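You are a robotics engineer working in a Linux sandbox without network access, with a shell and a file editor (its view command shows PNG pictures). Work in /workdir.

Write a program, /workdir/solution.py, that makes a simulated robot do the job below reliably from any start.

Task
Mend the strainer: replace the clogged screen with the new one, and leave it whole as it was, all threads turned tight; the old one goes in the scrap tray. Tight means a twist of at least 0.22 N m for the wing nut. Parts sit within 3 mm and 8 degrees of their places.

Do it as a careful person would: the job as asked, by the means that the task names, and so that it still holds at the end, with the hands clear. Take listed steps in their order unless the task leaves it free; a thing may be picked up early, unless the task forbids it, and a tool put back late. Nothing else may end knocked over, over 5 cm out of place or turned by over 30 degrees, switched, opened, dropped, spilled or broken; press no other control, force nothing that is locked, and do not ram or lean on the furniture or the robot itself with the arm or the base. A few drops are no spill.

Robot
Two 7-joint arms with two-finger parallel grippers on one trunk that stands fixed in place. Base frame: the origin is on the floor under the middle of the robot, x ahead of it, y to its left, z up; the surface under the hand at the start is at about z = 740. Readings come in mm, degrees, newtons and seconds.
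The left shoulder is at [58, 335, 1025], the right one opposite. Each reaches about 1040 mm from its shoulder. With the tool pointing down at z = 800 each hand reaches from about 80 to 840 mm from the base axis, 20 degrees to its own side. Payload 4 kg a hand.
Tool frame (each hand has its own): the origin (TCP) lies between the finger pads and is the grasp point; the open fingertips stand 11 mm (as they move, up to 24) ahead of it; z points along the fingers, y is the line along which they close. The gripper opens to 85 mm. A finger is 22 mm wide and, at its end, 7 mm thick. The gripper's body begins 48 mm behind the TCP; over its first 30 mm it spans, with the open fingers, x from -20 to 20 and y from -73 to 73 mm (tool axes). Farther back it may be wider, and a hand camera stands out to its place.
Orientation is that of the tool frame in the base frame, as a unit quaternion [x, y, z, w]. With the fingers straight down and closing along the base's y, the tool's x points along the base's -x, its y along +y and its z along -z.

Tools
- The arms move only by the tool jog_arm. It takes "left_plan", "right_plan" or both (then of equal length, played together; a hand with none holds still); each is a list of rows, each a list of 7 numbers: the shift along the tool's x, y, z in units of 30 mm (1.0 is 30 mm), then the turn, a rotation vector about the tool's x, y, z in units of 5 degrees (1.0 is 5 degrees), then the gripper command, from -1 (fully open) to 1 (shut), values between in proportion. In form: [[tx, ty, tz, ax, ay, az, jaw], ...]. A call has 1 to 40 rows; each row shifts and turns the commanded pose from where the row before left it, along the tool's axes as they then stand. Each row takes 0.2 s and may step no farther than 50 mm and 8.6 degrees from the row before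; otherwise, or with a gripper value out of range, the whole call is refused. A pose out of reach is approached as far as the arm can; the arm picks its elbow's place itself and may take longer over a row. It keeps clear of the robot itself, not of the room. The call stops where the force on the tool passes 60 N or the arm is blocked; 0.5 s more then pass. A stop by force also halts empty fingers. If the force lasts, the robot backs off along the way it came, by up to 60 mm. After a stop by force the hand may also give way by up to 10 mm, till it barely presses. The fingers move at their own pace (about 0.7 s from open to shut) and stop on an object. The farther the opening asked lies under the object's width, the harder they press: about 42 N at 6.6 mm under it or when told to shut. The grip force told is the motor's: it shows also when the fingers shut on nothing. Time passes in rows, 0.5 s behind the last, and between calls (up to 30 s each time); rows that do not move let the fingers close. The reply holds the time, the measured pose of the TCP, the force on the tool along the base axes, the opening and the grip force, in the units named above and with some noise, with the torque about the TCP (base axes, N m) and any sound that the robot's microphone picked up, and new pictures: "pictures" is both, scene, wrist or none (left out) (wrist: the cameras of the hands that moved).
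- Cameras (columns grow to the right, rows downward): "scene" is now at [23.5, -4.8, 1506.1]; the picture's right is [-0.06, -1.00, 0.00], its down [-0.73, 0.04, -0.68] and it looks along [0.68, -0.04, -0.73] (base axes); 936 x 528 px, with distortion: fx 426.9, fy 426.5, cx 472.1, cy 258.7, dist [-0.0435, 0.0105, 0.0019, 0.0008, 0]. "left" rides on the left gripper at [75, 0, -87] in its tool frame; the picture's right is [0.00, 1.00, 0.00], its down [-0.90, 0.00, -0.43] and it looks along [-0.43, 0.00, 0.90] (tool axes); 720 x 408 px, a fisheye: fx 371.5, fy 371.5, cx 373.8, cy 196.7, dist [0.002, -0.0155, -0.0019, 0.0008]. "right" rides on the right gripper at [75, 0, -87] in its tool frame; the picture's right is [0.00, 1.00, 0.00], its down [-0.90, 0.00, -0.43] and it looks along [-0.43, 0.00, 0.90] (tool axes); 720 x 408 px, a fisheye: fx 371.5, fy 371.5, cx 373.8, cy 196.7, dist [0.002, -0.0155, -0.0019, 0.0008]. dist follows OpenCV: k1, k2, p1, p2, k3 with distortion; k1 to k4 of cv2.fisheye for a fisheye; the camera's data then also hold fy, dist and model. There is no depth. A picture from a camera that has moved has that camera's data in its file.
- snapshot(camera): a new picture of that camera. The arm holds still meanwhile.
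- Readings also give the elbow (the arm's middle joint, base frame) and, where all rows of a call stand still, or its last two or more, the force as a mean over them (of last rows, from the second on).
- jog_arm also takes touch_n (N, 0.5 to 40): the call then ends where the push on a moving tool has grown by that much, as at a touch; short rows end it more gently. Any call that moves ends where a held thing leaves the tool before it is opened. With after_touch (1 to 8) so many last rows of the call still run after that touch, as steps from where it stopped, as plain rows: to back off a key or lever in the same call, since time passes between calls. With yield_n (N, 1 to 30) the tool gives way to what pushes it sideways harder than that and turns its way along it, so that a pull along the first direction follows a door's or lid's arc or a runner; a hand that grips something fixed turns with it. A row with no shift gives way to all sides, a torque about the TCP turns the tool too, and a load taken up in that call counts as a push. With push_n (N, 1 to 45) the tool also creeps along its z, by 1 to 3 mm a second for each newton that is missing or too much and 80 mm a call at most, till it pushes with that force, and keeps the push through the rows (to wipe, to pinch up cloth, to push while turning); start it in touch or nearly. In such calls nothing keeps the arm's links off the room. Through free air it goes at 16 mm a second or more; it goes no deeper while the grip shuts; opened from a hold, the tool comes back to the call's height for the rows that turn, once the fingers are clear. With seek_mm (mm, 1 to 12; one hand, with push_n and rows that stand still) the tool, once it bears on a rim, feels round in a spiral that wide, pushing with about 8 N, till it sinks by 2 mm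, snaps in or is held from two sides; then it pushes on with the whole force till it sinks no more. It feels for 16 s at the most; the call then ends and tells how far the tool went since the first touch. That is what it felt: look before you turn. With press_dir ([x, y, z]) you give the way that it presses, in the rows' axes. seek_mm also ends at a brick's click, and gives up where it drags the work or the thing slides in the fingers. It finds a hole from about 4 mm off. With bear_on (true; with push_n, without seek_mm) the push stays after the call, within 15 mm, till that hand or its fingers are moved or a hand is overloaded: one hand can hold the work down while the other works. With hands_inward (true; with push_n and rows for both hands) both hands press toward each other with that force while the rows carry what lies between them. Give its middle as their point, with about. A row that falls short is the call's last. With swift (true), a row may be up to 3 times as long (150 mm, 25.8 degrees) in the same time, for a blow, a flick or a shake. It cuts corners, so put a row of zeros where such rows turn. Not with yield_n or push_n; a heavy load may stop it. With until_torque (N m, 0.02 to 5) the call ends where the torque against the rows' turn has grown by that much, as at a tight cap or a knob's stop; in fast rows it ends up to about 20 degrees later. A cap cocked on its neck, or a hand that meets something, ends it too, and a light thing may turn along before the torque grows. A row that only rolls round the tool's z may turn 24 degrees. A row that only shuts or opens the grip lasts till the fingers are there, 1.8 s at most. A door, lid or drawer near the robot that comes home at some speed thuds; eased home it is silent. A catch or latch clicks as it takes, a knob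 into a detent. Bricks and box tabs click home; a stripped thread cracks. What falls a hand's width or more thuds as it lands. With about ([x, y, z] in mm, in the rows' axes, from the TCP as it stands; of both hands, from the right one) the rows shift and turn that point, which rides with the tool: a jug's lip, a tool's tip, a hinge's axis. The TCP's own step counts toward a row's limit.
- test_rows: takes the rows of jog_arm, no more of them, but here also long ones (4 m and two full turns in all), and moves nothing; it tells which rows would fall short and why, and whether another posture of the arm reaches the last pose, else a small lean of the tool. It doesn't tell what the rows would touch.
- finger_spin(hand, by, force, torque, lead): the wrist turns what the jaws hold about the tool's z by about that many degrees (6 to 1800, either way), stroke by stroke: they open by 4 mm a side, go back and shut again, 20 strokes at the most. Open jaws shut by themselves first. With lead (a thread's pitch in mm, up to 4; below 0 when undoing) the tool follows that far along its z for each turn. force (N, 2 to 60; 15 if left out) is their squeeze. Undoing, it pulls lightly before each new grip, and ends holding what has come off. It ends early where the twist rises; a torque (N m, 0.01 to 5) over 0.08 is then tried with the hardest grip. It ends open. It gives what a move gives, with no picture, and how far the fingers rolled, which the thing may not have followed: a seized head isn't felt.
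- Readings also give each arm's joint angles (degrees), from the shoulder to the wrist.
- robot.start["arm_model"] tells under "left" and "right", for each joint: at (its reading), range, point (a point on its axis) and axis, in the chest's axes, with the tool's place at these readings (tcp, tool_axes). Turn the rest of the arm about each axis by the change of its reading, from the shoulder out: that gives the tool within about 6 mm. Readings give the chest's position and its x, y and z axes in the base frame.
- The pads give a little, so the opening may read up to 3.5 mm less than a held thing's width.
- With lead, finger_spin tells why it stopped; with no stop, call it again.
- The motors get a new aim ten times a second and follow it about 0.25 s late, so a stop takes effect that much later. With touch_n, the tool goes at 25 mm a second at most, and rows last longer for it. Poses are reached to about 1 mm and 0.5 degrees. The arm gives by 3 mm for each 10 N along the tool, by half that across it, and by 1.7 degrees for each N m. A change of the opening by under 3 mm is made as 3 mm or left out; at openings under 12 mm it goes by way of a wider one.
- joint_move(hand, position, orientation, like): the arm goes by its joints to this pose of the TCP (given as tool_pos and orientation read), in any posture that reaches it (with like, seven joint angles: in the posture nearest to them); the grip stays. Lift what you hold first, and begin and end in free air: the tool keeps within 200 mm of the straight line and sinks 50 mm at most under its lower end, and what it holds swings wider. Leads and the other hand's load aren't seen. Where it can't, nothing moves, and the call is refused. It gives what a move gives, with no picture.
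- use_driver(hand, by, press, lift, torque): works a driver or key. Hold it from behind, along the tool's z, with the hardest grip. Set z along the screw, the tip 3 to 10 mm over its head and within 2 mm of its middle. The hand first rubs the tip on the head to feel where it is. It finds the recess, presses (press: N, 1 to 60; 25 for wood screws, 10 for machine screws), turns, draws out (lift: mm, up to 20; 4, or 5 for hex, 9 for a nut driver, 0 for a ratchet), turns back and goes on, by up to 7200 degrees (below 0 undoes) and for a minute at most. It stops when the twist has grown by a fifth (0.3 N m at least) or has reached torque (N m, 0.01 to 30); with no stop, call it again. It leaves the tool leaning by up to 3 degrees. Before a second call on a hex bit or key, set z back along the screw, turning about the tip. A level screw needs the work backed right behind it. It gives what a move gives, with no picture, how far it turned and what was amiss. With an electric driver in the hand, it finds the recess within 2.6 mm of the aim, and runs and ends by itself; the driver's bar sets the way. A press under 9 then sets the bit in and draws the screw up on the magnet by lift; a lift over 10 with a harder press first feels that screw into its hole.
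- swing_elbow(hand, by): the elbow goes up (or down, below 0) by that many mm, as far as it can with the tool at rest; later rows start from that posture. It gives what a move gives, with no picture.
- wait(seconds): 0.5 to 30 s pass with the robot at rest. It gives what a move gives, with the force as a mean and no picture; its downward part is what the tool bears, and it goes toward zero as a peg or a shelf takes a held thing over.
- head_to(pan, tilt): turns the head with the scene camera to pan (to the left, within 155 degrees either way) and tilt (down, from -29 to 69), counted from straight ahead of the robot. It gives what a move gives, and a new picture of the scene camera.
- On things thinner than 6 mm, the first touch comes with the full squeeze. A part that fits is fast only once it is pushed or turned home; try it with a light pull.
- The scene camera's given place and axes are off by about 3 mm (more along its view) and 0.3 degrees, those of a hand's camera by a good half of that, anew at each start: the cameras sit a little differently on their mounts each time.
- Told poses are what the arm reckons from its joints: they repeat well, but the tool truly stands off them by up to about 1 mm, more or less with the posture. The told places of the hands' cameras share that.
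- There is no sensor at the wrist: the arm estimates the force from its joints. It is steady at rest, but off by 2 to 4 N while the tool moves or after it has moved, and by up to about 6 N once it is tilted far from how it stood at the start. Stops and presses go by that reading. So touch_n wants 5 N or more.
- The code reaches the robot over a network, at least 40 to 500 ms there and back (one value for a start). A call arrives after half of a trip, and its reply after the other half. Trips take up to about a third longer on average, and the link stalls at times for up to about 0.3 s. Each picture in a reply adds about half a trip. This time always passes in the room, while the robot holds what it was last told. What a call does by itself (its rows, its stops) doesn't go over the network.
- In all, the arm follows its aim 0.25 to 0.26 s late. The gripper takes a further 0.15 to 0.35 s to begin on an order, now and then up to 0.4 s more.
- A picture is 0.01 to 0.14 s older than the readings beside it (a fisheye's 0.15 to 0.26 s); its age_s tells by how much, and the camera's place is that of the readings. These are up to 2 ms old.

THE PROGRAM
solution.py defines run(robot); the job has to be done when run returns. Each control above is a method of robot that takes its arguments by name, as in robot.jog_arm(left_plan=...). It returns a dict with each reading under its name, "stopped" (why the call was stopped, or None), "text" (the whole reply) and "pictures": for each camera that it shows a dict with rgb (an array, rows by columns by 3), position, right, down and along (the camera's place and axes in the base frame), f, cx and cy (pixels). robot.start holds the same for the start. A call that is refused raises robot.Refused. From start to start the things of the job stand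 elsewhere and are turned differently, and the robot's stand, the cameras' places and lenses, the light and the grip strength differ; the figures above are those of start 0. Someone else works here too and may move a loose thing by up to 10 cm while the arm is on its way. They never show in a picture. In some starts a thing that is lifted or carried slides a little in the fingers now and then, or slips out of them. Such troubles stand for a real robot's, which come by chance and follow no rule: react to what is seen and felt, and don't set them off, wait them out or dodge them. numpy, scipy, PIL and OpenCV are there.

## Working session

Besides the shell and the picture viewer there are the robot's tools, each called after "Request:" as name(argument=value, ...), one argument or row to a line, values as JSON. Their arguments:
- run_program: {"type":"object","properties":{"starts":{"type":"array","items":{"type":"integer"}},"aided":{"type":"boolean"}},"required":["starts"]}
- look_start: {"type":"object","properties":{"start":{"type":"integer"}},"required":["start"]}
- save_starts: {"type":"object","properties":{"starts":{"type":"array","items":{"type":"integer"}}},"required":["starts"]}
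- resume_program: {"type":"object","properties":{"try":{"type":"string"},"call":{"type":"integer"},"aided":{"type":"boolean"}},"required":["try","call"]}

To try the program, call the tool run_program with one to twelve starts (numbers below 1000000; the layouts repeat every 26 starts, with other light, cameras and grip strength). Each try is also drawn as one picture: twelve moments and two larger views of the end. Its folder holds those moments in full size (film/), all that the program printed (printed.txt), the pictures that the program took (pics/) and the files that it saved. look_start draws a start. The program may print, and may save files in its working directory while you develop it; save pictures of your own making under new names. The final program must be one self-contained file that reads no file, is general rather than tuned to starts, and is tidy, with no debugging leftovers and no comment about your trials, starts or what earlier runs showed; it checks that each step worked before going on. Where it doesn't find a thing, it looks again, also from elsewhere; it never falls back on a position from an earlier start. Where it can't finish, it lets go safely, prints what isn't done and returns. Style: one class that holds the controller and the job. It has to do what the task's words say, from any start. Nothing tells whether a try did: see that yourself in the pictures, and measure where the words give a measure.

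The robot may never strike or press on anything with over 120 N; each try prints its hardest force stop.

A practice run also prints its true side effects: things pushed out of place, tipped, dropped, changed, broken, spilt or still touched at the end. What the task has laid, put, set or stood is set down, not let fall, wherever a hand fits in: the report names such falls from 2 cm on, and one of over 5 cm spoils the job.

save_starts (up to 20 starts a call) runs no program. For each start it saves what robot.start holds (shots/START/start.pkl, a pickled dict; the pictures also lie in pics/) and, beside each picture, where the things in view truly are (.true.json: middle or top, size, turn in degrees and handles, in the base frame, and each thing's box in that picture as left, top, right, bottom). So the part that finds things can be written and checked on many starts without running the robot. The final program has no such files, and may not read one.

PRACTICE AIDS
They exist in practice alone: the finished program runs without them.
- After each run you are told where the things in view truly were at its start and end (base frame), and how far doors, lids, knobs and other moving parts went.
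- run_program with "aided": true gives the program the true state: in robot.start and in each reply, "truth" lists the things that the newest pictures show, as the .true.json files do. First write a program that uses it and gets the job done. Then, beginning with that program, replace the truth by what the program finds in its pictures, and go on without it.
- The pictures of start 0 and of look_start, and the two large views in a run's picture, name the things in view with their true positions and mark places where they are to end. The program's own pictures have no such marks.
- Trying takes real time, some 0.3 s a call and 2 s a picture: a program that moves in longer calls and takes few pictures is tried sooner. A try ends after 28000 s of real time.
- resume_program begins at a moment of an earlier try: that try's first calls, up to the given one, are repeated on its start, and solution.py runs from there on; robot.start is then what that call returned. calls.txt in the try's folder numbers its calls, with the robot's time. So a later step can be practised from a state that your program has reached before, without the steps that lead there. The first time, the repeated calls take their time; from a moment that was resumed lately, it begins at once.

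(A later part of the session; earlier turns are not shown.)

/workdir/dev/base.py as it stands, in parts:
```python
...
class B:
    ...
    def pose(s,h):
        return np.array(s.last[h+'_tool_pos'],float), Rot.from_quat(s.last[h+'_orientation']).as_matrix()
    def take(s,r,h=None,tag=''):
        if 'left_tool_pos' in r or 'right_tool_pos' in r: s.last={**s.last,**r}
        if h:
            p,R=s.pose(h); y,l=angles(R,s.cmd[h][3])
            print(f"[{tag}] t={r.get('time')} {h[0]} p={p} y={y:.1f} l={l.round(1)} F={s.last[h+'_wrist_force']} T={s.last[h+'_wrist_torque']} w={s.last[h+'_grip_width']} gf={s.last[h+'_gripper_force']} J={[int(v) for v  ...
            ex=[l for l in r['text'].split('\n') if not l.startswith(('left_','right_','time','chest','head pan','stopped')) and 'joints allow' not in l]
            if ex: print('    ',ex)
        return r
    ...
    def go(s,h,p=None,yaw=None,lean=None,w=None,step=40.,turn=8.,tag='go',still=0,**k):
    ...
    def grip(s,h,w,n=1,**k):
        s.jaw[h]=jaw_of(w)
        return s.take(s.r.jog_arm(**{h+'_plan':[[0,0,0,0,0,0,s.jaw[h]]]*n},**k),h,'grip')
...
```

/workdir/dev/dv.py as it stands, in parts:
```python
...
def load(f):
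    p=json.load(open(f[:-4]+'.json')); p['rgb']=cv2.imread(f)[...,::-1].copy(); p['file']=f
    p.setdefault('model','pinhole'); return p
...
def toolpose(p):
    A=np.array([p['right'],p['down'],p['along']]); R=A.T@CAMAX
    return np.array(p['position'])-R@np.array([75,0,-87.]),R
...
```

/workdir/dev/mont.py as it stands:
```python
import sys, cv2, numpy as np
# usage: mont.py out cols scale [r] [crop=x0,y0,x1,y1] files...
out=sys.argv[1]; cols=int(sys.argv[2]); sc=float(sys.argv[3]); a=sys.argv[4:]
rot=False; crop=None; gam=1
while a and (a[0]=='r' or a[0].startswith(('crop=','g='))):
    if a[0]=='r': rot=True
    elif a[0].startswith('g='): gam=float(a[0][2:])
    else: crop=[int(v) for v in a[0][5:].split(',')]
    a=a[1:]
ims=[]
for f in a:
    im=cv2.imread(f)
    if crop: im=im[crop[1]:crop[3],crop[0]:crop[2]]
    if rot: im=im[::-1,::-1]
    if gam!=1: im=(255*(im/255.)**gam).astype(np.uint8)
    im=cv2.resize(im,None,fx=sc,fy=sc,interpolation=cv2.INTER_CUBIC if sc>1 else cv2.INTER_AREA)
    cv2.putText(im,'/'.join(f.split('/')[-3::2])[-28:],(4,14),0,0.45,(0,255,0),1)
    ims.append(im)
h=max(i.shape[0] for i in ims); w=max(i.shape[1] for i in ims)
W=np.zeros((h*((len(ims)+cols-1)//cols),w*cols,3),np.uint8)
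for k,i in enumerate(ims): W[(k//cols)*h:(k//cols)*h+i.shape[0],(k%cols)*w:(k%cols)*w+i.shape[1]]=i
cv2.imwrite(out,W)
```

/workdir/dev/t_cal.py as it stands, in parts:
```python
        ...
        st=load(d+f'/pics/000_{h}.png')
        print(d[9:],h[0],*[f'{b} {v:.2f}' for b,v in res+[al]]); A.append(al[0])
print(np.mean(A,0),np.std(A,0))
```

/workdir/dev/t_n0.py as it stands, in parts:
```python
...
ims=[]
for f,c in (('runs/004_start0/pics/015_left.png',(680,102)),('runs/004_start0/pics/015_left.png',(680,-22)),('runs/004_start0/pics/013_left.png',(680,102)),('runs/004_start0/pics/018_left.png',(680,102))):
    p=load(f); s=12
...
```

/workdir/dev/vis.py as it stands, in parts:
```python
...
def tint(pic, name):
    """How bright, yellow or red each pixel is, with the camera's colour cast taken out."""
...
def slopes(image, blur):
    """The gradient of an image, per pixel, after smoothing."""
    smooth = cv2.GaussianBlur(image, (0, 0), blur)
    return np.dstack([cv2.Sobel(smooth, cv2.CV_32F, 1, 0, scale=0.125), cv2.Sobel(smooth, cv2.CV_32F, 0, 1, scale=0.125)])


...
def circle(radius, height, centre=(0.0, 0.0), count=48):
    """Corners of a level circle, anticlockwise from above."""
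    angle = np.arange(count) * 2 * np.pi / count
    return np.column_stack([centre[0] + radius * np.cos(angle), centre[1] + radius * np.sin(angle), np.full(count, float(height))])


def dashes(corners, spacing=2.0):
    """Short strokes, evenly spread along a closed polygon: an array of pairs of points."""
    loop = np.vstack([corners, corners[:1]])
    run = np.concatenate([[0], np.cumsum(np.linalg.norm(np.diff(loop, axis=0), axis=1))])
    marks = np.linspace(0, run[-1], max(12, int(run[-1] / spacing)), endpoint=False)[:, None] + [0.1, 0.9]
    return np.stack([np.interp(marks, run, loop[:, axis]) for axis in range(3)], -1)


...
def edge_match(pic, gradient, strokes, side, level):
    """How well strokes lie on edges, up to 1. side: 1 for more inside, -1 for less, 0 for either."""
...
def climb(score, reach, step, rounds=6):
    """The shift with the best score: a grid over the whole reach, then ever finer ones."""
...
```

View /workdir/v/a.png

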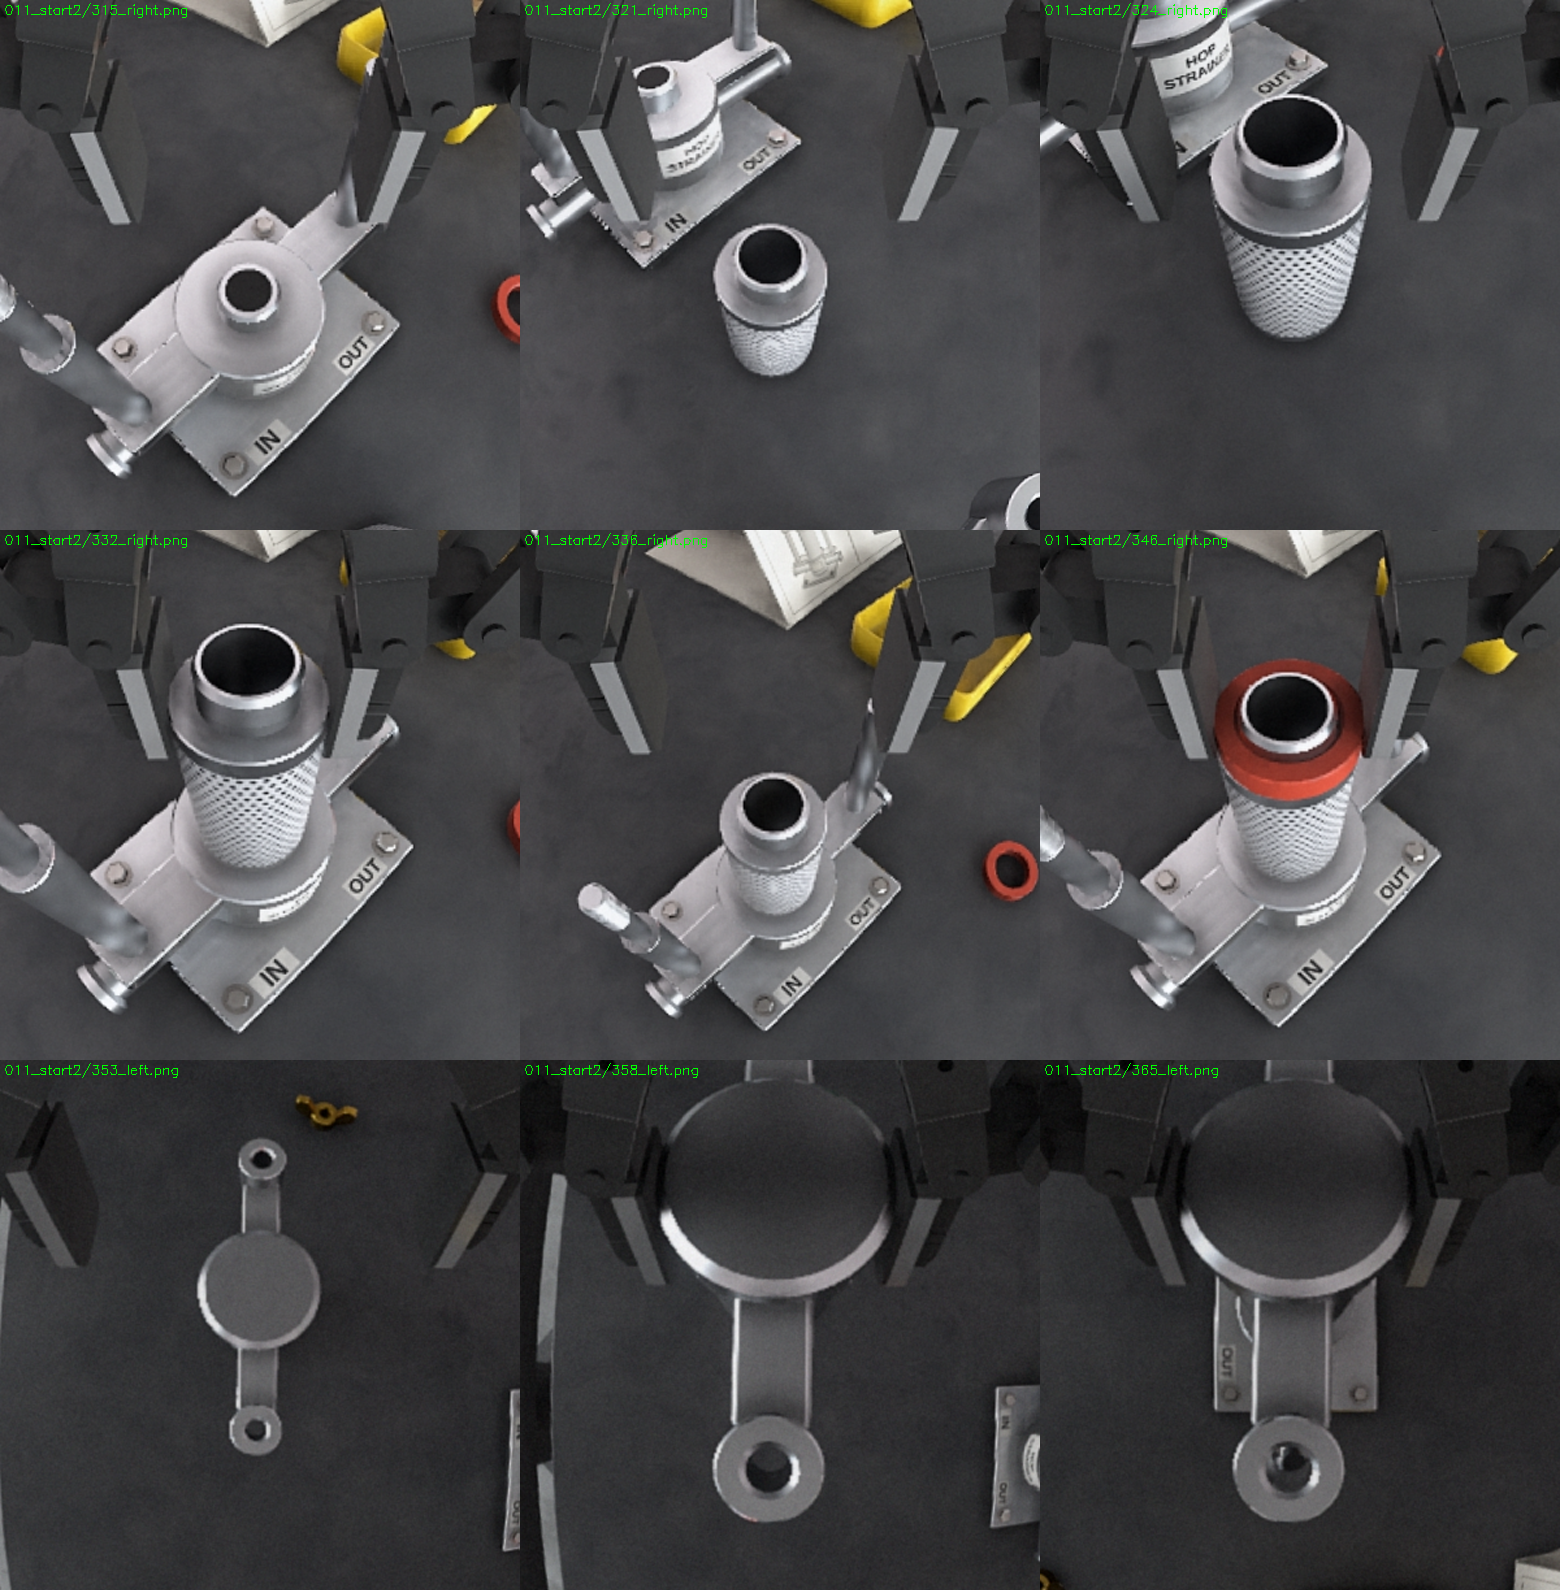

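```bash
cd /workdir; cat >> dev/dv.py <<'E'
CAL={2:{'right':[-2.29,-1.4,4.27],'left':[-0.34,0.47,0.51]}}
def loadc(f,s=2):
    p=load(f); t,R=toolpose(p); p['tool']=(t,R)
    p['position']=np.array(p['position'])+R@np.array(CAL[s]['left' if 'left' in f else 'right']); return p
E
cat > dev/t_c.py <<'E'
from dv import *; from vis import *
def circ(f,c,r,side=0,tn='bright',free=(3,3,0,1),):
    p=loadc(f); g=slopes(tint(p,tn),0.8); U=dashes(circle(10,0),1.0)/10
    b,v=climb(lambda d:edge_match(p,g,U*(r+d[:,3])[:,None,None,None]+(np.array(c)+d[:,:3])[:,None,None],side,6),free,[.4,.4,.5,.25],8)
    c=np.array(c)+b[:3]; print(f[-13:],c,f'r={r+b[3]:.2f} v={v:.2f}')
    # radii of other edges about this centre
    return p,g,c
def prof(p,g,c,z,rs):
    U=dashes(circle(10,0),1.0)/10; c=np.array([c[0],c[1],z])
    v=edge_match(p,g,U*rs[:,None,None,None]+c,0,6); s=edge_match(p,g,U*rs[:,None,None,None]+c,1,6)
    print('   z',z,[(round(rs[i],1),round(float(v[i]),2),round(float(s[i]),2)) for i in range(1,len(rs)-1) if v[i]>v[i-1] and v[i]>v[i+1] and v[i]>.25])
R='runs/011_start2/pics/'
for f,c in (('321',(509,27,827)),('324',(509,27,827)),('336',(630,-10,879))):
    p,g,c=circ(R+f+'_right.png',c,9.5,-1)
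    for z in (0,-1,-11,-12,-13): prof(p,g,c,c[2]+z,np.arange(7,23,.1))
for z in (802,804,806,808):
    p,g,c=circ(R+'315_right.png',(630,-10,z),7.5,-1,free=(4,4,0,1.5))
prof(p,g,c,z,np.arange(5,14,.1))
p,g,c=circ(R+'315_right.png',(630,-10,792),29,0,free=(3,3,0,3))
print('ring')
for f in ('268','273','275'):
    p,g,c=circ('runs/010_start2/pics/'+f+'_right.png',(630,-10,876),19.3,1,'red'); prof(p,g,c,876,np.arange(9,22,.1))
print('housing')
for f in ('242','244','246'):
    p,g,c=circ('runs/009_start2/pics/'+f+'_left.png',(630,-10,902),24.5,0,free=(2,2,0,1))
    for z in (902,901,900,899): prof(p,g,c,z,np.arange(20,30,.1))
    p,g,c=circ('runs/009_start2/pics/'+f+'_left.png',(630,-72,902),11,1,free=(2,2,0,1)); prof(p,g,c,902,np.arange(2,13,.1))
p,g,c=circ('runs/009_start2/pics/242_left.png',(630,52,902),11,1,free=(2,2,0,1))
E
python3 dev/t_c.py | sed 's/np.float64//g'
```

```text
321_right.png [506.49  26.36 827.  ] r=10.04 v=0.90
   z 827.0 [((10.1), 0.85, -0.9), ((11.5), 0.56, 0.5), ((12.7), 0.48, 0.47), ((12.9), 0.48, 0.48)]
   z 826.0 [((10.1), 0.83, -0.88), ((11.1), 0.58, -0.18), ((11.9), 0.47, 0.62), ((12.8), 0.5, 0.46)]
   z 816.0 [((15.6), 0.31, -0.39), ((15.9), 0.32, -0.38), ((16.2), 0.31, -0.36), ((18.5), 0.61, 0.22), ((19.0), 0.6, 0.49), ((19.5), 0.65, 0.75)]
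   z 815.0 [((15.9), 0.3, -0.37), ((16.2), 0.29, -0.36), ((18.4), 0.54, 0.15), ((19.5), 0.74, 0.83)]
   z 814.0 [((16.3), 0.26, -0.35), ((17.7), 0.38, -0.43), ((19.5), 0.78, 0.85), ((20.4), 0.59, 0.31)]
324_right.png [506.41  26.76 827.  ] r=10.05 v=0.91
   z 827.0 [((10.1), 0.86, -0.91), ((11.1), 0.59, 0.5), ((12.8), 0.3, 0.1)]
   z 826.0 [((10.3), 0.63, -0.65), ((10.7), 0.58, -0.37), ((12.4), 0.61, 0.35)]
   z 816.0 [((18.8), 0.47, 0.05), ((19.8), 0.38, 0.24)]
   z 815.0 [((18.6), 0.47, 0.05), ((19.3), 0.49, 0.53), ((22.0), 0.26, -0.19)]
   z 814.0 [((18.1), 0.28, -0.27), ((19.1), 0.55, 0.54)]
336_right.png [628.43 -10.17 879.  ] r=10.03 v=0.90
   z 879.0 [((10.1), 0.84, -0.9), ((11.4), 0.44, 0.22), ((12.7), 0.55, 0.55)]
   z 878.0 [((10.1), 0.81, -0.88), ((12.1), 0.55, 0.67), ((12.7), 0.54, 0.55)]
   z 868.0 [((9.0), 0.29, 0.05), ((9.4), 0.28, 0.07), ((14.7), 0.28, -0.28), ((15.2), 0.31, -0.33), ((15.6), 0.3, -0.32), ((18.6), 0.59, 0.19), ((19.6), 0.58, 0.68)]
   z 867.0 [((8.7), 0.25, 0.08), ((8.9), 0.26, 0.09), ((12.4), 0.26, -0.03), ((15.5), 0.29, -0.33), ((15.8), 0.28, -0.32), ((18.6), 0.54, 0.19), ((19.5), 0.66, 0.74)]
   z 866.0 [((15.7), 0.25, -0.3), ((17.6), 0.37, -0.37), ((17.9), 0.36, -0.35), ((18.2), 0.32, -0.2), ((19.5), 0.66, 0.74), ((20.3), 0.53, 0.26)]
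315_right.png [629.28 -12.08 802.  ] r=8.99 v=0.90
315_right.png [628.65 -11.48 804.  ] r=8.88 v=0.90
315_right.png [628.01 -10.89 806.  ] r=8.78 v=0.90
315_right.png [627.38 -10.29 808.  ] r=8.67 v=0.90
   z 808 [((8.8), 0.85, -0.9), ((10.7), 0.62, 0.58), ((12.8), 0.35, -0.07)]
315_right.png [627.91 -10.68 792.  ] r=29.43 v=0.55
ring
268_right.png [626.86  -9.55 876.  ] r=19.99 v=0.70
   z 876 [((13.4), 0.5, -0.55), ((20.0), 0.65, 0.7)]
273_right.png [626.12  -9.19 876.  ] r=20.62 v=0.50
   z 876 [((12.1), 0.29, -0.33), ((20.7), 0.44, 0.5)]
275_right.png [630.28 -13.72 876.  ] r=20.90 v=0.42
   z 876 [((13.3), 0.46, -0.52), ((20.9), 0.34, 0.42)]
housing
/242_left.png [629.03  -8.84 902.  ] r=24.74 v=0.53
   z 902 [((24.7), 0.53, -0.24), ((27.9), 0.35, 0.39)]
   z 901 [((24.9), 0.52, -0.24), ((28.0), 0.35, 0.38)]
   z 900 [((24.3), 0.48, -0.42), ((24.7), 0.49, -0.34), ((25.1), 0.5, -0.23), ((27.8), 0.36, 0.38)]
   z 899 [((24.4), 0.48, -0.46), ((24.8), 0.47, -0.39), ((27.8), 0.36, 0.4)]
/242_left.png [628.52 -71.95 902.  ] r=11.37 v=0.70
   z 902 [((4.1), 0.38, 0.51), ((4.3), 0.38, 0.54), ((6.0), 0.51, -0.31), ((9.6), 0.29, -0.33), ((11.4), 0.55, 0.7)]
/244_left.png [628.74  -9.42 902.  ] r=24.19 v=0.46
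   z 902 [((24.2), 0.46, -0.43), ((27.4), 0.26, 0.29), ((27.6), 0.26, 0.28)]
   z 901 [((24.4), 0.43, -0.44), ((27.4), 0.33, 0.34)]
   z 900 [((24.3), 0.34, -0.38), ((27.2), 0.41, 0.43)]
   z 899 [((24.3), 0.31, -0.36), ((27.4), 0.48, 0.5)]
/244_left.png [628.68 -71.85 902.  ] r=11.25 v=0.67
   z 902 [((4.0), 0.34, 0.4), ((6.0), 0.37, -0.43), ((10.3), 0.31, -0.17), ((11.1), 0.57, 0.65)]
/246_left.png [629.59 -10.07 902.  ] r=24.10 v=0.51
   z 902 [((24.1), 0.51, -0.35), ((27.4), 0.3, 0.26)]
   z 901 [((24.3), 0.47, -0.34), ((27.1), 0.31, 0.26), ((27.3), 0.31, 0.28)]
   z 900 [((24.4), 0.36, -0.3), ((27.0), 0.44, 0.32)]
   z 899 [((24.1), 0.31, -0.33), ((27.2), 0.5, 0.37)]
/246_left.png [629.35 -72.38 902.  ] r=11.13 v=0.68
   z 902 [((4.8), 0.27, -0.05), ((5.0), 0.28, -0.07), ((6.0), 0.33, -0.36), ((6.2), 0.33, -0.33), ((10.3), 0.33, -0.17), ((11.1), 0.63, 0.68)]
/242_left.png [628.8   51.55 902.  ] r=11.44 v=0.67
```

```bash
cd /workdir; cat > dev/e10.py <<'E'
def run(robot):
    import sys; sys.stdout=open('log.txt','w',buffering=1)
    b=B(robot); out=[]
    def snap(c,tag):
        r=b.r.snapshot(camera=c); p=r['pictures'][c]
        if c!='scene':
            t,R=b.pose(c); print(tag,c,R.T@(p['position']-t),(np.array([p['right'],p['down'],p['along']])@R).round(4).tolist(),b.last[c+'_grip_width'],p['age_s'])
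        out.append((tag,c,p,dict(b.last,pictures=None),r.get('truth')))
    for h,s in(('left',1),('right',-1)):
        b.go(h,[400,300*s,950],0,(-15,0),still=1); snap(h,'cal85'); b.grip(h,20,2); snap(h,'cal20')
        b.go(h,[520,200*s,1060],0,(0,0),w=85,still=1); snap(h,'over')
        b.go(h,[300,430*s,1080],0,(0,0))
    r=b.r.head_to(pan=3,tilt=52); b.take(r); print(r['text']); out.append(('scene','scene',r['pictures']['scene'],None,r.get('truth')))
    pickle.dump(out,open('out.pkl','wb'))
E
cat dev/base.py dev/e10.py > solution.py
```

```text
(no output)
```

Request:
run_program(
  starts=[0,3,6,9,10,11,18,20,21,22,23,24],
  aided=true,
)

```text
start 0: the program ran to its end; ended at 22 s after 15 calls; force stops 0; side effects: none; picture: runs/016_start0/film.png
truly, at the start (base frame, mm): new screen middle [575.0, 32.0, 783.0], turned 59.0 degrees; strainer housing middle [680.0, 40.0, 847.0], turned -90.0 degrees; wing nut middle [680.0, 102.0, 914.0], turned -90.0 degrees; wing nut middle [680.0, -22.0, 914.0], turned -90.0 degrees; scrap tray top [730.0, -220.0, 744.0], turned -90.0 degrees
truly, at the end (base frame, mm): new screen middle [575.0, 32.0, 783.0], turned 59.0 degrees; strainer housing middle [680.0, 40.0, 847.0], turned -90.0 degrees; wing nut middle [680.0, 102.0, 914.0], turned -90.0 degrees; wing nut middle [680.0, -22.0, 914.0], turned -90.0 degrees; scrap tray top [730.0, -220.0, 744.0], turned -90.0 degrees

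start 3: the program ran to its end; ended at 21 s after 15 calls; force stops 0; side effects: none; picture: runs/016_start3/film.png
truly, at the start (base frame, mm): new screen middle [755.0, 168.0, 783.0], turned -163.0 degrees; strainer housing middle [680.0, 40.0, 847.0], turned -90.0 degrees; wing nut middle [680.0, 102.0, 914.0], turned -90.0 degrees; wing nut middle [680.0, -22.0, 914.0], turned -90.0 degrees; scrap tray top [641.0, -110.0, 744.0], turned -39.0 degrees
truly, at the end (base frame, mm): new screen middle [755.0, 168.0, 783.0], turned -163.0 degrees; strainer housing middle [680.0, 40.0, 847.0], turned -90.0 degrees; wing nut middle [680.0, 102.0, 914.0], turned -90.0 degrees; wing nut middle [680.0, -22.0, 914.0], turned -90.0 degrees; scrap tray top [641.0, -110.0, 744.0], turned -39.0 degrees

start 6: the program ran to its end; ended at 23 s after 15 calls; force stops 0; side effects: none; picture: runs/016_start6/film.png
truly, at the start (base frame, mm): new screen middle [782.0, 306.0, 783.0], turned -125.0 degrees; strainer housing middle [680.0, 90.0, 847.0], turned -90.0 degrees; wing nut middle [680.0, 152.0, 914.0], turned -90.0 degrees; wing nut middle [680.0, 28.0, 914.0], turned -90.0 degrees; scrap tray top [730.0, -170.0, 744.0], turned -90.0 degrees
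truly, at the end (base frame, mm): new screen middle [782.0, 306.0, 783.0], turned -125.0 degrees; strainer housing middle [680.0, 90.0, 847.0], turned -90.0 degrees; wing nut middle [680.0, 152.0, 914.0], turned -90.0 degrees; wing nut middle [680.0, 28.0, 914.0], turned -90.0 degrees; scrap tray top [730.0, -170.0, 744.0], turned -90.0 degrees

start 9: the program ran to its end; ended at 26 s after 15 calls; force stops 0; side effects: none; picture: runs/016_start9/film.png
truly, at the start (base frame, mm): new screen middle [681.0, 245.0, 783.0], turned 111.0 degrees; strainer housing middle [630.0, 90.0, 847.0], turned -90.0 degrees; wing nut middle [630.0, 152.0, 914.0], turned -90.0 degrees; wing nut middle [630.0, 28.0, 914.0], turned -90.0 degrees; scrap tray top [630.0, -56.0, 744.0], turned -5.0 degrees; scrap tray middle [630.0, -56.0, 757.0], turned -5.0 degrees
truly, at the end (base frame, mm): new screen middle [681.0, 245.0, 783.0], turned 111.0 degrees; strainer housing middle [630.0, 90.0, 847.0], turned -90.0 degrees; wing nut middle [630.0, 152.0, 914.0], turned -90.0 degrees; wing nut middle [630.0, 28.0, 914.0], turned -90.0 degrees; scrap tray top [630.0, -56.0, 744.0], turned -5.0 degrees

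start 10: the program ran to its end; ended at 26 s after 15 calls; force stops 0; side effects: none; picture: runs/016_start10/film.png
truly, at the start (base frame, mm): new screen middle [783.0, 138.0, 783.0], turned -24.0 degrees; strainer housing middle [630.0, -10.0, 847.0], turned -90.0 degrees; wing nut middle [630.0, 52.0, 914.0], turned -90.0 degrees; wing nut middle [630.0, -72.0, 914.0], turned -90.0 degrees; scrap tray top [680.0, -270.0, 744.0], turned -90.0 degrees
truly, at the end (base frame, mm): new screen middle [783.0, 138.0, 783.0], turned -24.0 degrees; strainer housing middle [630.0, -10.0, 847.0], turned -90.0 degrees; wing nut middle [630.0, 52.0, 914.0], turned -90.0 degrees; wing nut middle [630.0, -72.0, 914.0], turned -90.0 degrees; scrap tray top [680.0, -270.0, 744.0], turned -90.0 degrees

start 11: the program ran to its end; ended at 22 s after 15 calls; force stops 0; side effects: none; picture: runs/016_start11/film.png
truly, at the start (base frame, mm): new screen middle [525.0, -148.0, 783.0], turned -31.0 degrees; strainer housing middle [630.0, -60.0, 847.0], turned -90.0 degrees; wing nut middle [630.0, 2.0, 914.0], turned -90.0 degrees; wing nut middle [630.0, -122.0, 914.0], turned -90.0 degrees; scrap tray top [680.0, -320.0, 744.0], turned -90.0 degrees
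truly, at the end (base frame, mm): new screen middle [525.0, -148.0, 783.0], turned -31.0 degrees; strainer housing middle [630.0, -60.0, 847.0], turned -90.0 degrees; wing nut middle [630.0, 2.0, 914.0], turned -90.0 degrees; wing nut middle [630.0, -122.0, 914.0], turned -90.0 degrees; scrap tray top [680.0, -320.0, 744.0], turned -90.0 degrees

start 18: the program ran to its end; ended at 23 s after 15 calls; force stops 0; side effects: none; picture: runs/016_start18/film.png
truly, at the start (base frame, mm): new screen middle [600.0, -6.0, 783.0], turned -61.0 degrees; strainer housing middle [680.0, -60.0, 847.0], turned -90.0 degrees; wing nut middle [680.0, 2.0, 914.0], turned -90.0 degrees; wing nut middle [680.0, -122.0, 914.0], turned -90.0 degrees; scrap tray top [730.0, -320.0, 744.0], turned -90.0 degrees
truly, at the end (base frame, mm): new screen middle [600.0, -6.0, 783.0], turned -61.0 degrees; strainer housing middle [680.0, -60.0, 847.0], turned -90.0 degrees; wing nut middle [680.0, 2.0, 914.0], turned -90.0 degrees; wing nut middle [680.0, -122.0, 914.0], turned -90.0 degrees; scrap tray top [730.0, -320.0, 744.0], turned -90.0 degrees

start 20: the program ran to its end; ended at 22 s after 15 calls; force stops 0; side effects: none; picture: runs/016_start20/film.png
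truly, at the start (base frame, mm): new screen middle [520.0, 83.0, 783.0], turned 142.0 degrees; strainer housing middle [630.0, 90.0, 847.0], turned -90.0 degrees; wing nut middle [630.0, 152.0, 914.0], turned -90.0 degrees; wing nut middle [630.0, 28.0, 914.0], turned -90.0 degrees; scrap tray top [598.0, -56.0, 744.0], turned -35.0 degrees; scrap tray middle [598.0, -56.0, 757.0], turned -35.0 degrees
truly, at the end (base frame, mm): new screen middle [520.0, 83.0, 783.0], turned 142.0 degrees; strainer housing middle [630.0, 90.0, 847.0], turned -90.0 degrees; wing nut middle [630.0, 152.0, 914.0], turned -90.0 degrees; wing nut middle [630.0, 28.0, 914.0], turned -90.0 degrees; scrap tray top [598.0, -56.0, 744.0], turned -35.0 degrees

start 21: the program ran to its end; ended at 21 s after 15 calls; force stops 0; side effects: none; picture: runs/016_start21/film.png
truly, at the start (base frame, mm): new screen middle [589.0, 233.0, 783.0], turned -140.0 degrees; strainer housing middle [680.0, 90.0, 847.0], turned -90.0 degrees; wing nut middle [680.0, 152.0, 914.0], turned -90.0 degrees; wing nut middle [680.0, 28.0, 914.0], turned -90.0 degrees; scrap tray top [694.0, -70.0, 744.0], turned -20.0 degrees
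truly, at the end (base frame, mm): new screen middle [589.0, 233.0, 783.0], turned -140.0 degrees; strainer housing middle [680.0, 90.0, 847.0], turned -90.0 degrees; wing nut middle [680.0, 152.0, 914.0], turned -90.0 degrees; wing nut middle [680.0, 28.0, 914.0], turned -90.0 degrees; scrap tray top [694.0, -70.0, 744.0], turned -20.0 degrees

start 22: the program ran to its end; ended at 22 s after 15 calls; force stops 0; side effects: none; picture: runs/016_start22/film.png
truly, at the start (base frame, mm): new screen middle [741.0, 102.0, 783.0], turned -164.0 degrees; strainer housing middle [630.0, -10.0, 847.0], turned -90.0 degrees; wing nut middle [630.0, 52.0, 914.0], turned -90.0 degrees; wing nut middle [630.0, -72.0, 914.0], turned -90.0 degrees; scrap tray top [680.0, -270.0, 744.0], turned -90.0 degrees
truly, at the end (base frame, mm): new screen middle [741.0, 102.0, 783.0], turned -164.0 degrees; strainer housing middle [630.0, -10.0, 847.0], turned -90.0 degrees; wing nut middle [630.0, 52.0, 914.0], turned -90.0 degrees; wing nut middle [630.0, -72.0, 914.0], turned -90.0 degrees; scrap tray top [680.0, -270.0, 744.0], turned -90.0 degrees

start 23: the program ran to its end; ended at 20 s after 15 calls; force stops 0; side effects: none; picture: runs/016_start23/film.png
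truly, at the start (base frame, mm): new screen middle [763.0, 140.0, 783.0], turned -61.0 degrees; strainer housing middle [680.0, 240.0, 847.0], turned -90.0 degrees; wing nut middle [680.0, 302.0, 914.0], turned -90.0 degrees; wing nut middle [680.0, 178.0, 914.0], turned -90.0 degrees; scrap tray top [730.0, -20.0, 744.0], turned -90.0 degrees
truly, at the end (base frame, mm): new screen middle [763.0, 140.0, 783.0], turned -61.0 degrees; strainer housing middle [680.0, 240.0, 847.0], turned -90.0 degrees; wing nut middle [680.0, 302.0, 914.0], turned -90.0 degrees; wing nut middle [680.0, 178.0, 914.0], turned -90.0 degrees; scrap tray top [730.0, -20.0, 744.0], turned -90.0 degrees

start 24: the program ran to its end; ended at 27 s after 15 calls; force stops 0; side effects: none; picture: runs/016_start24/film.png
truly, at the start (base frame, mm): new screen middle [642.0, 323.0, 783.0], turned -91.0 degrees; strainer housing middle [680.0, 140.0, 847.0], turned -90.0 degrees; wing nut middle [680.0, 202.0, 914.0], turned -90.0 degrees; wing nut middle [680.0, 78.0, 914.0], turned -90.0 degrees; scrap tray top [730.0, -120.0, 744.0], turned -90.0 degrees
truly, at the end (base frame, mm): new screen middle [642.0, 323.0, 783.0], turned -91.0 degrees; strainer housing middle [680.0, 140.0, 847.0], turned -90.0 degrees; wing nut middle [680.0, 202.0, 914.0], turned -90.0 degrees; wing nut middle [680.0, 78.0, 914.0], turned -90.0 degrees; scrap tray top [730.0, -120.0, 744.0], turned -90.0 degrees
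```

```bash
cd /workdir; grep -v '^\[' runs/016_start0/log.txt | cut -c1-200 | head -12; F=""; for s in 0 3 9 10 11 18 20 22 23; do F="$F $(ls runs/016_start$s/pics/*scene.png | tail -1)"; done; python3 dev/mont.py v/a.png 3 0.62 $F
```

```text
cal85 left [ 74.24   0.01 -87.72] [[0.001, 1.0, -0.0017], [-0.9028, 0.0002, -0.4299], [-0.4299, 0.002, 0.9028]] 85.3 0.237
cal20 left [ 74.22  -0.02 -88.04] [[0.0029, 1.0, 0.0004], [-0.9035, 0.0028, -0.4285], [-0.4285, 0.0009, 0.9035]] 19.7 0.242
over left [ 74.1    0.02 -87.6 ] [[0.0025, 1.0, -0.0016], [-0.9033, 0.0015, -0.4291], [-0.4291, 0.0025, 0.9033]] 85.3 0.21
cal85 right [ 73.33   1.82 -87.03] [[0.0007, 1.0, 0.0006], [-0.9022, 0.0009, -0.4313], [-0.4313, -0.0002, 0.9022]] 85.3 0.232
cal20 right [ 73.18   1.43 -86.98] [[0.001, 1.0, -0.001], [-0.9029, 0.0004, -0.43], [-0.43, 0.0014, 0.9029]] 20.0 0.214
over right [ 73.78   1.18 -86.56] [[0.0022, 1.0, -0.0023], [-0.9029, 0.001, -0.4298], [-0.4298, 0.0031, 0.9029]] 84.7 0.229
time: 22.2
left_tool_pos: [300.5, 429.3, 1080.3]
left_orientation: [-0.001, 1.0, -0.001, 0.0]
left_wrist_force: [-0.6, 0.1, -0.2]
left_wrist_torque: [0.04, -0.04, -0.01]
left_grip_width: 85.3
```

View /workdir/v/a.png

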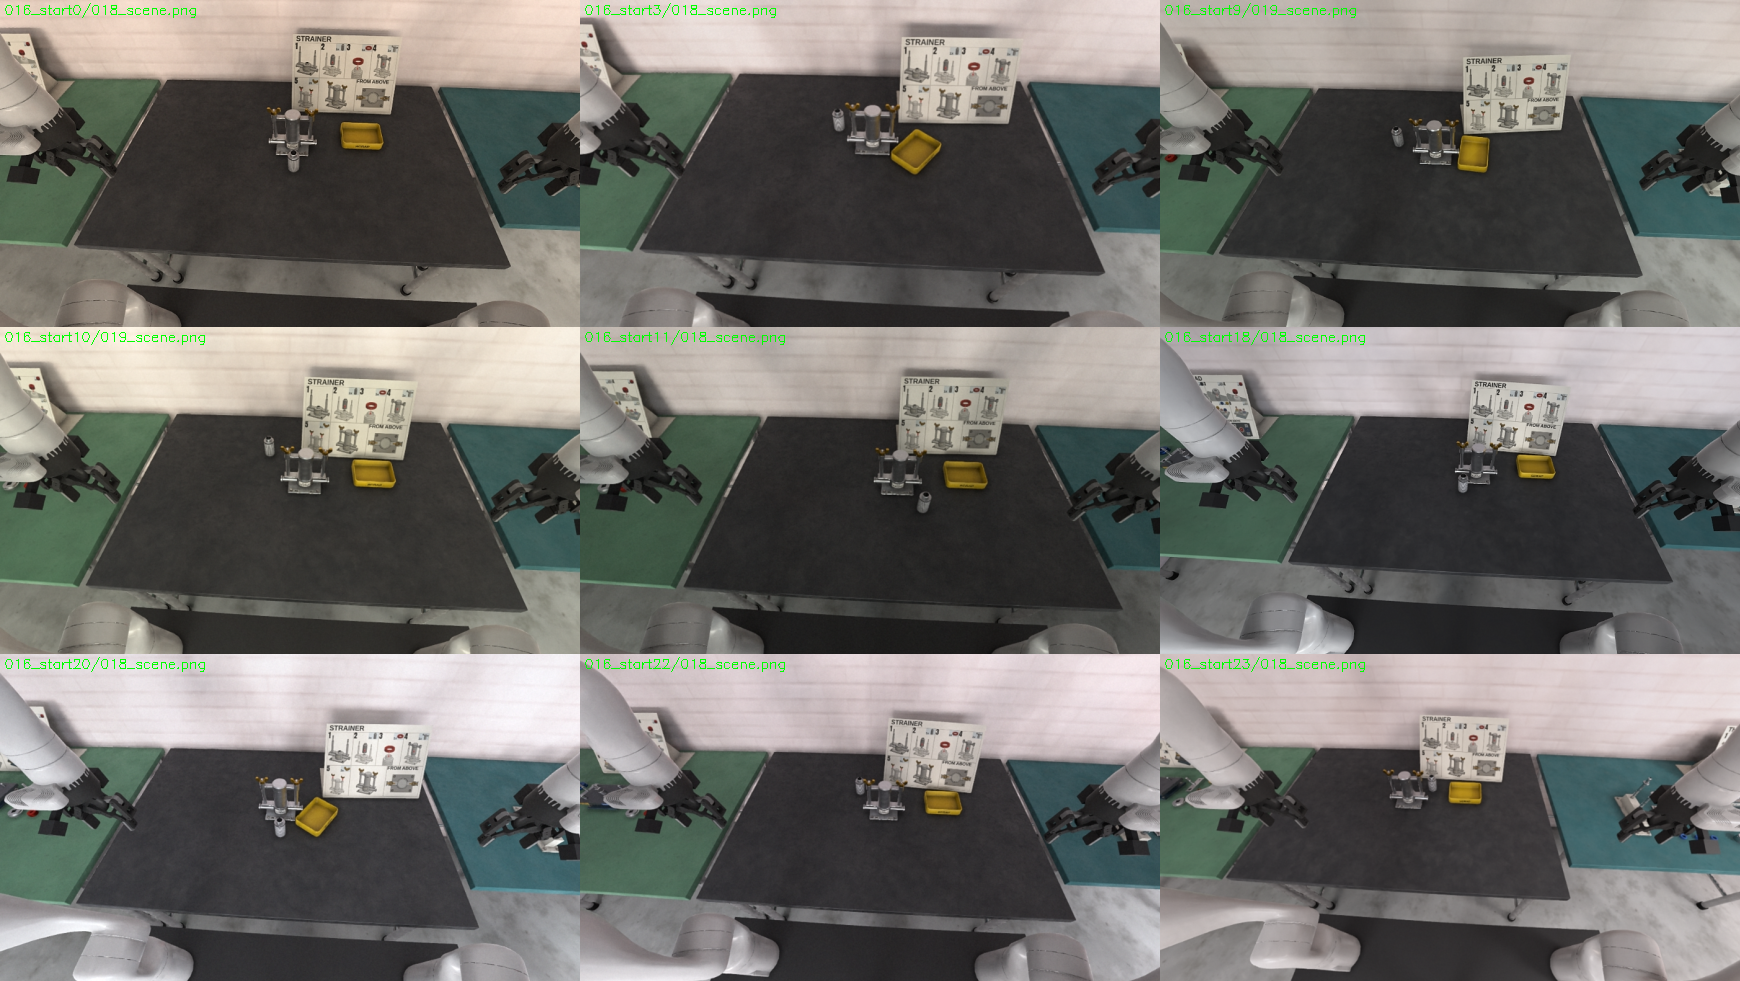

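```bash
cd /workdir; for s in 0 20 23; do grep '^\[go' runs/016_start$s/log.txt | sed 's/F=.*J=/J=/'; done; cat > dev/t_cal3.py <<'E'
from dv import *; from vis import *
def pad_faces(w,t):
    out=[]
    for s in(1,-1):
        c=s*(w/2+4.32)
        a=np.array([[11,c-2.55,t-34.2],[11,c+2.55,t-34.2],[11,c+2.55,t],[11,c-2.55,t]]); b=np.roll(a,-1,0)
        out+= [a[:,None,None]+(b-a)[:,None,None]*(np.linspace(.2,.8,8)[:,None]+[-.01,.01])[...,None]]
    return np.concatenate(out).reshape(-1,2,3)
A=[]
for d in sorted(glob.glob('runs/016_start*')):
    O=pickle.load(open(d+'/out.pkl','rb'))
    for h in('left','right'):
        r=[]
        for tag,c,p,last,tr in O:
            if c==h and tag.startswith('cal'):
                R=Rotation.from_quat(last[h+'_orientation']).as_matrix(); t=np.array(last[h+'_tool_pos'])
                S=pad_faces(*((85,8.6) if tag=='cal85' else (20,21.95))); g=slopes(tint(p,'bright'),1.0)
                b,v=climb(lambda d:edge_match(p,g,(S-d[:,None,None])@R.T+t,1,4),[5,4,5],[.5,.5,.8],7)
                told=R.T@(p['position']-t)-[75,0,-87]; r.append((b,v,told))
        print(d[9:],h[0],*[f'{b} {v:.2f}' for b,v,_ in r],r[0][2],np.round(last[h+'_elbow'])); A.append([*r[0][0],*(r[0][0]+r[0][2]),*r[0][2]])
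print(np.mean(A,0),np.std(A,0))
E
python3 dev/t_cal3.py
```

```text
[go] t=2.0 l p=[400.1 299.9 950.1] y=0.0 l=[-15.1  -0.1] J=[-27, 29, -46, 99, 16, 75, 156] 
[go] t=6.6 l p=[ 520.6  200.  1060.3] y=0.0 l=[ 0.  -0.1] J=[-11, 30, -46, 73, 21, 85, 147] 
[go] t=11.0 l p=[ 300.1  429.6 1080.3] y=0.1 l=[ 0.  -0.1] J=[-103, 29, -115, 105, 26, 88, 163] 
[go] t=13.1 r p=[ 399.9 -300.2  949.7] y=0.1 l=[-15.1  -0. ] J=[-28, 29, -47, 99, 17, 75, 155] 
[go] t=17.2 r p=[ 520.5 -200.1 1059.8] y=-0.1 l=[-0.1 -0.1] J=[-11, 30, -46, 73, 21, 85, 146] 
[go] t=21.0 r p=[ 300.2 -430.4 1079.8] y=-0.1 l=[ 0.1 -0. ] J=[-103, 29, -115, 105, 26, 88, 163] 
[go] t=1.8 l p=[399.9 300.4 949.7] y=0.0 l=[-15.2  -0.2] J=[134, -48, 95, 102, 37, 87, 131] 
[go] t=6.6 l p=[ 520.1  200.1 1059.9] y=0.1 l=[ 0.  -0.1] J=[154, -43, 97, 76, 42, 95, 130] 
[go] t=9.8 l p=[ 300.6  429.5 1079.9] y=0.0 l=[ 0.  -0.1] J=[88, -44, 53, 107, 34, 100, 142] 
[go] t=12.1 r p=[ 399.6 -300.   950.4] y=0.1 l=[-14.8  -0. ] J=[-7, 22, -16, 100, 4, 72, 170] 
[go] t=16.2 r p=[ 520.9 -199.8 1060. ] y=0.1 l=[ 0.  -0.3] J=[5, 24, -16, 73, 7, 82, 158] 
[go] t=20.6 r p=[ 300.5 -428.9 1080.7] y=-0.1 l=[ 0.1 -0.1] J=[-103, 29, -115, 105, 26, 88, 163] 
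[go] t=1.9 l p=[399.6 299.1 949.9] y=0.2 l=[-15.1   0.1] J=[135, -43, 101, 102, 34, 84, 135] 
[go] t=5.6 l p=[ 519.8  199.9 1060. ] y=0.0 l=[-0.2  0.2] J=[155, -39, 103, 75, 38, 92, 134] 
[go] t=7.9 l p=[ 299.4  429.  1079.3] y=0.0 l=[ 0.2 -0.2] J=[82, -40, 55, 108, 32, 96, 148] 
[go] t=10.2 r p=[ 400.  -300.3  949.4] y=-0.1 l=[-14.8   0.2] J=[-4, 22, -10, 100, 2, 72, 172] 
[go] t=13.9 r p=[ 520.5 -199.2 1059.9] y=0.2 l=[-0.   0.1] J=[8, 24, -11, 73, 4, 82, 160] 
[go] t=18.4 r p=[ 300.1 -429.1 1079.2] y=0.1 l=[-0.   0.1] J=[-103, 29, -115, 105, 26, 88, 163] Traceback (most recent call last):
  File "/workdir/dev/t_cal3.py", line 20, in <module>
    print(d[9:],h[0],*[f'{b} {v:.2f}' for b,v,_ in r],r[0][2],np.round(last[h+'_elbow'])); A.append([*r[0][0],*(r[0][0]+r[0][2]),*r[0][2]])
                                                                       ~~~~^^^^^^^^^^^^
TypeError: 'NoneType' object is not subscriptable
```

```bash
cd /workdir; sed -i "s/,np.round(last\[h+'_elbow'\]))/)/" dev/t_cal3.py; python3 dev/t_cal3.py
```

```text
start0 l [-0.07 -0.19  2.54] 0.85 [ 0.79 -0.01  1.54] 0.81 [-0.76  0.01 -0.72]
start0 r [ 2.93 -0.86 -0.61] 0.86 [ 3.74 -0.66 -1.77] 0.84 [-1.67  1.82 -0.03]
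start10 l [ 1.66  2.29 -0.31] 0.88 [ 1.82  2.13 -0.65] 0.87 [-0.04 -0.99 -0.63]
start10 r [-0.55  1.93  1.32] 0.89 [0.15 2.33 0.15] 0.89 [-1.33  0.26 -0.15]
start11 l [-1.23  1.93  1.3 ] 0.86 [-1.44  1.9   1.49] 0.84 [ 0.42  0.41 -0.1 ]
start11 r [-1.15  0.31  0.75] 0.86 [-0.34  0.31 -0.2 ] 0.85 [ 1.28 -0.01  0.55]
start18 l [0.5  0.17 0.87] 0.86 [ 1.3   0.01 -0.21] 0.85 [ 0.83 -0.86 -0.2 ]
start18 r [0.4  1.78 0.37] 0.89 [ 1.22  2.03 -0.57] 0.90 [-0.82 -0.96  0.29]
start20 l [0.89 0.41 1.56] 0.85 [0.74 0.42 2.08] 0.82 [ 0.12  0.41 -0.49]
start20 r [ 0.16 -3.5   1.51] 0.86 [ 0.83 -3.36  0.48] 0.86 [1.17 1.23 0.82]
start21 l [-0.69 -0.69  1.36] 0.83 [-0.87 -0.86  1.68] 0.82 [-0.59  0.08 -0.57]
start21 r [ 0.47 -2.7  -0.74] 0.85 [ 1.26 -2.45 -1.75] 0.86 [-0.68  1.53  0.13]
start22 l [-0.62 -1.64  0.25] 0.87 [ 0.09 -1.65 -0.73] 0.84 [-0.42  0.77 -0.54]
start22 r [ 0.   -2.83 -3.69] 0.85 [ 1.35 -3.06 -5.14] 0.84 [0.81 1.92 0.74]
start23 l [-1.87  2.    5.16] 0.87 [-1.22  2.17  4.3 ] 0.84 [-0.01 -0.06 -0.42]
start23 r [ 0.99 -0.05 -1.27] 0.84 [ 1.36  0.3  -1.9 ] 0.86 [-1.45  0.16 -0.19]
start24 l [-0.69 -2.43  2.84] 0.83 [-0.07 -2.32  2.23] 0.82 [-0.09  0.93 -0.86]
start24 r [-2.43 -1.55  2.53] 0.84 [-2.59 -1.03  2.55] 0.84 [0.58 2.15 0.47]
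start3 l [ 1.86 -2.01 -0.71] 0.87 [ 1.34 -2.01 -0.06] 0.86 [-0.94  0.18 -0.46]
start3 r [-0.93  0.   -0.62] 0.84 [ 0.14 -0.01 -2.13] 0.84 [-0.46  1.68 -0.02]
start6 l [-1.72 -0.47  1.91] 0.87 [-0.94 -0.34  1.03] 0.85 [-0.37  0.09 -0.62]
start6 r [ 2.12 -1.26 -1.58] 0.86 [ 3.77 -1.34 -3.59] 0.86 [-0.52  1.09 -0.04]
start9 l [-1.46  1.58  0.96] 0.85 [-0.66  1.5  -0.09] 0.82 [-0.42 -0.19 -0.42]
start9 r [ 0.83  0.06 -0.16] 0.84 [ 0.93  0.36 -0.37] 0.84 [-0.75  1.91 -0.1 ]
[-0.02 -0.32  0.65 -0.28  0.24  0.5  -0.25  0.56 -0.15] [1.33 1.66 1.75 1.23 1.3  1.64 0.78 0.92 0.45]
```

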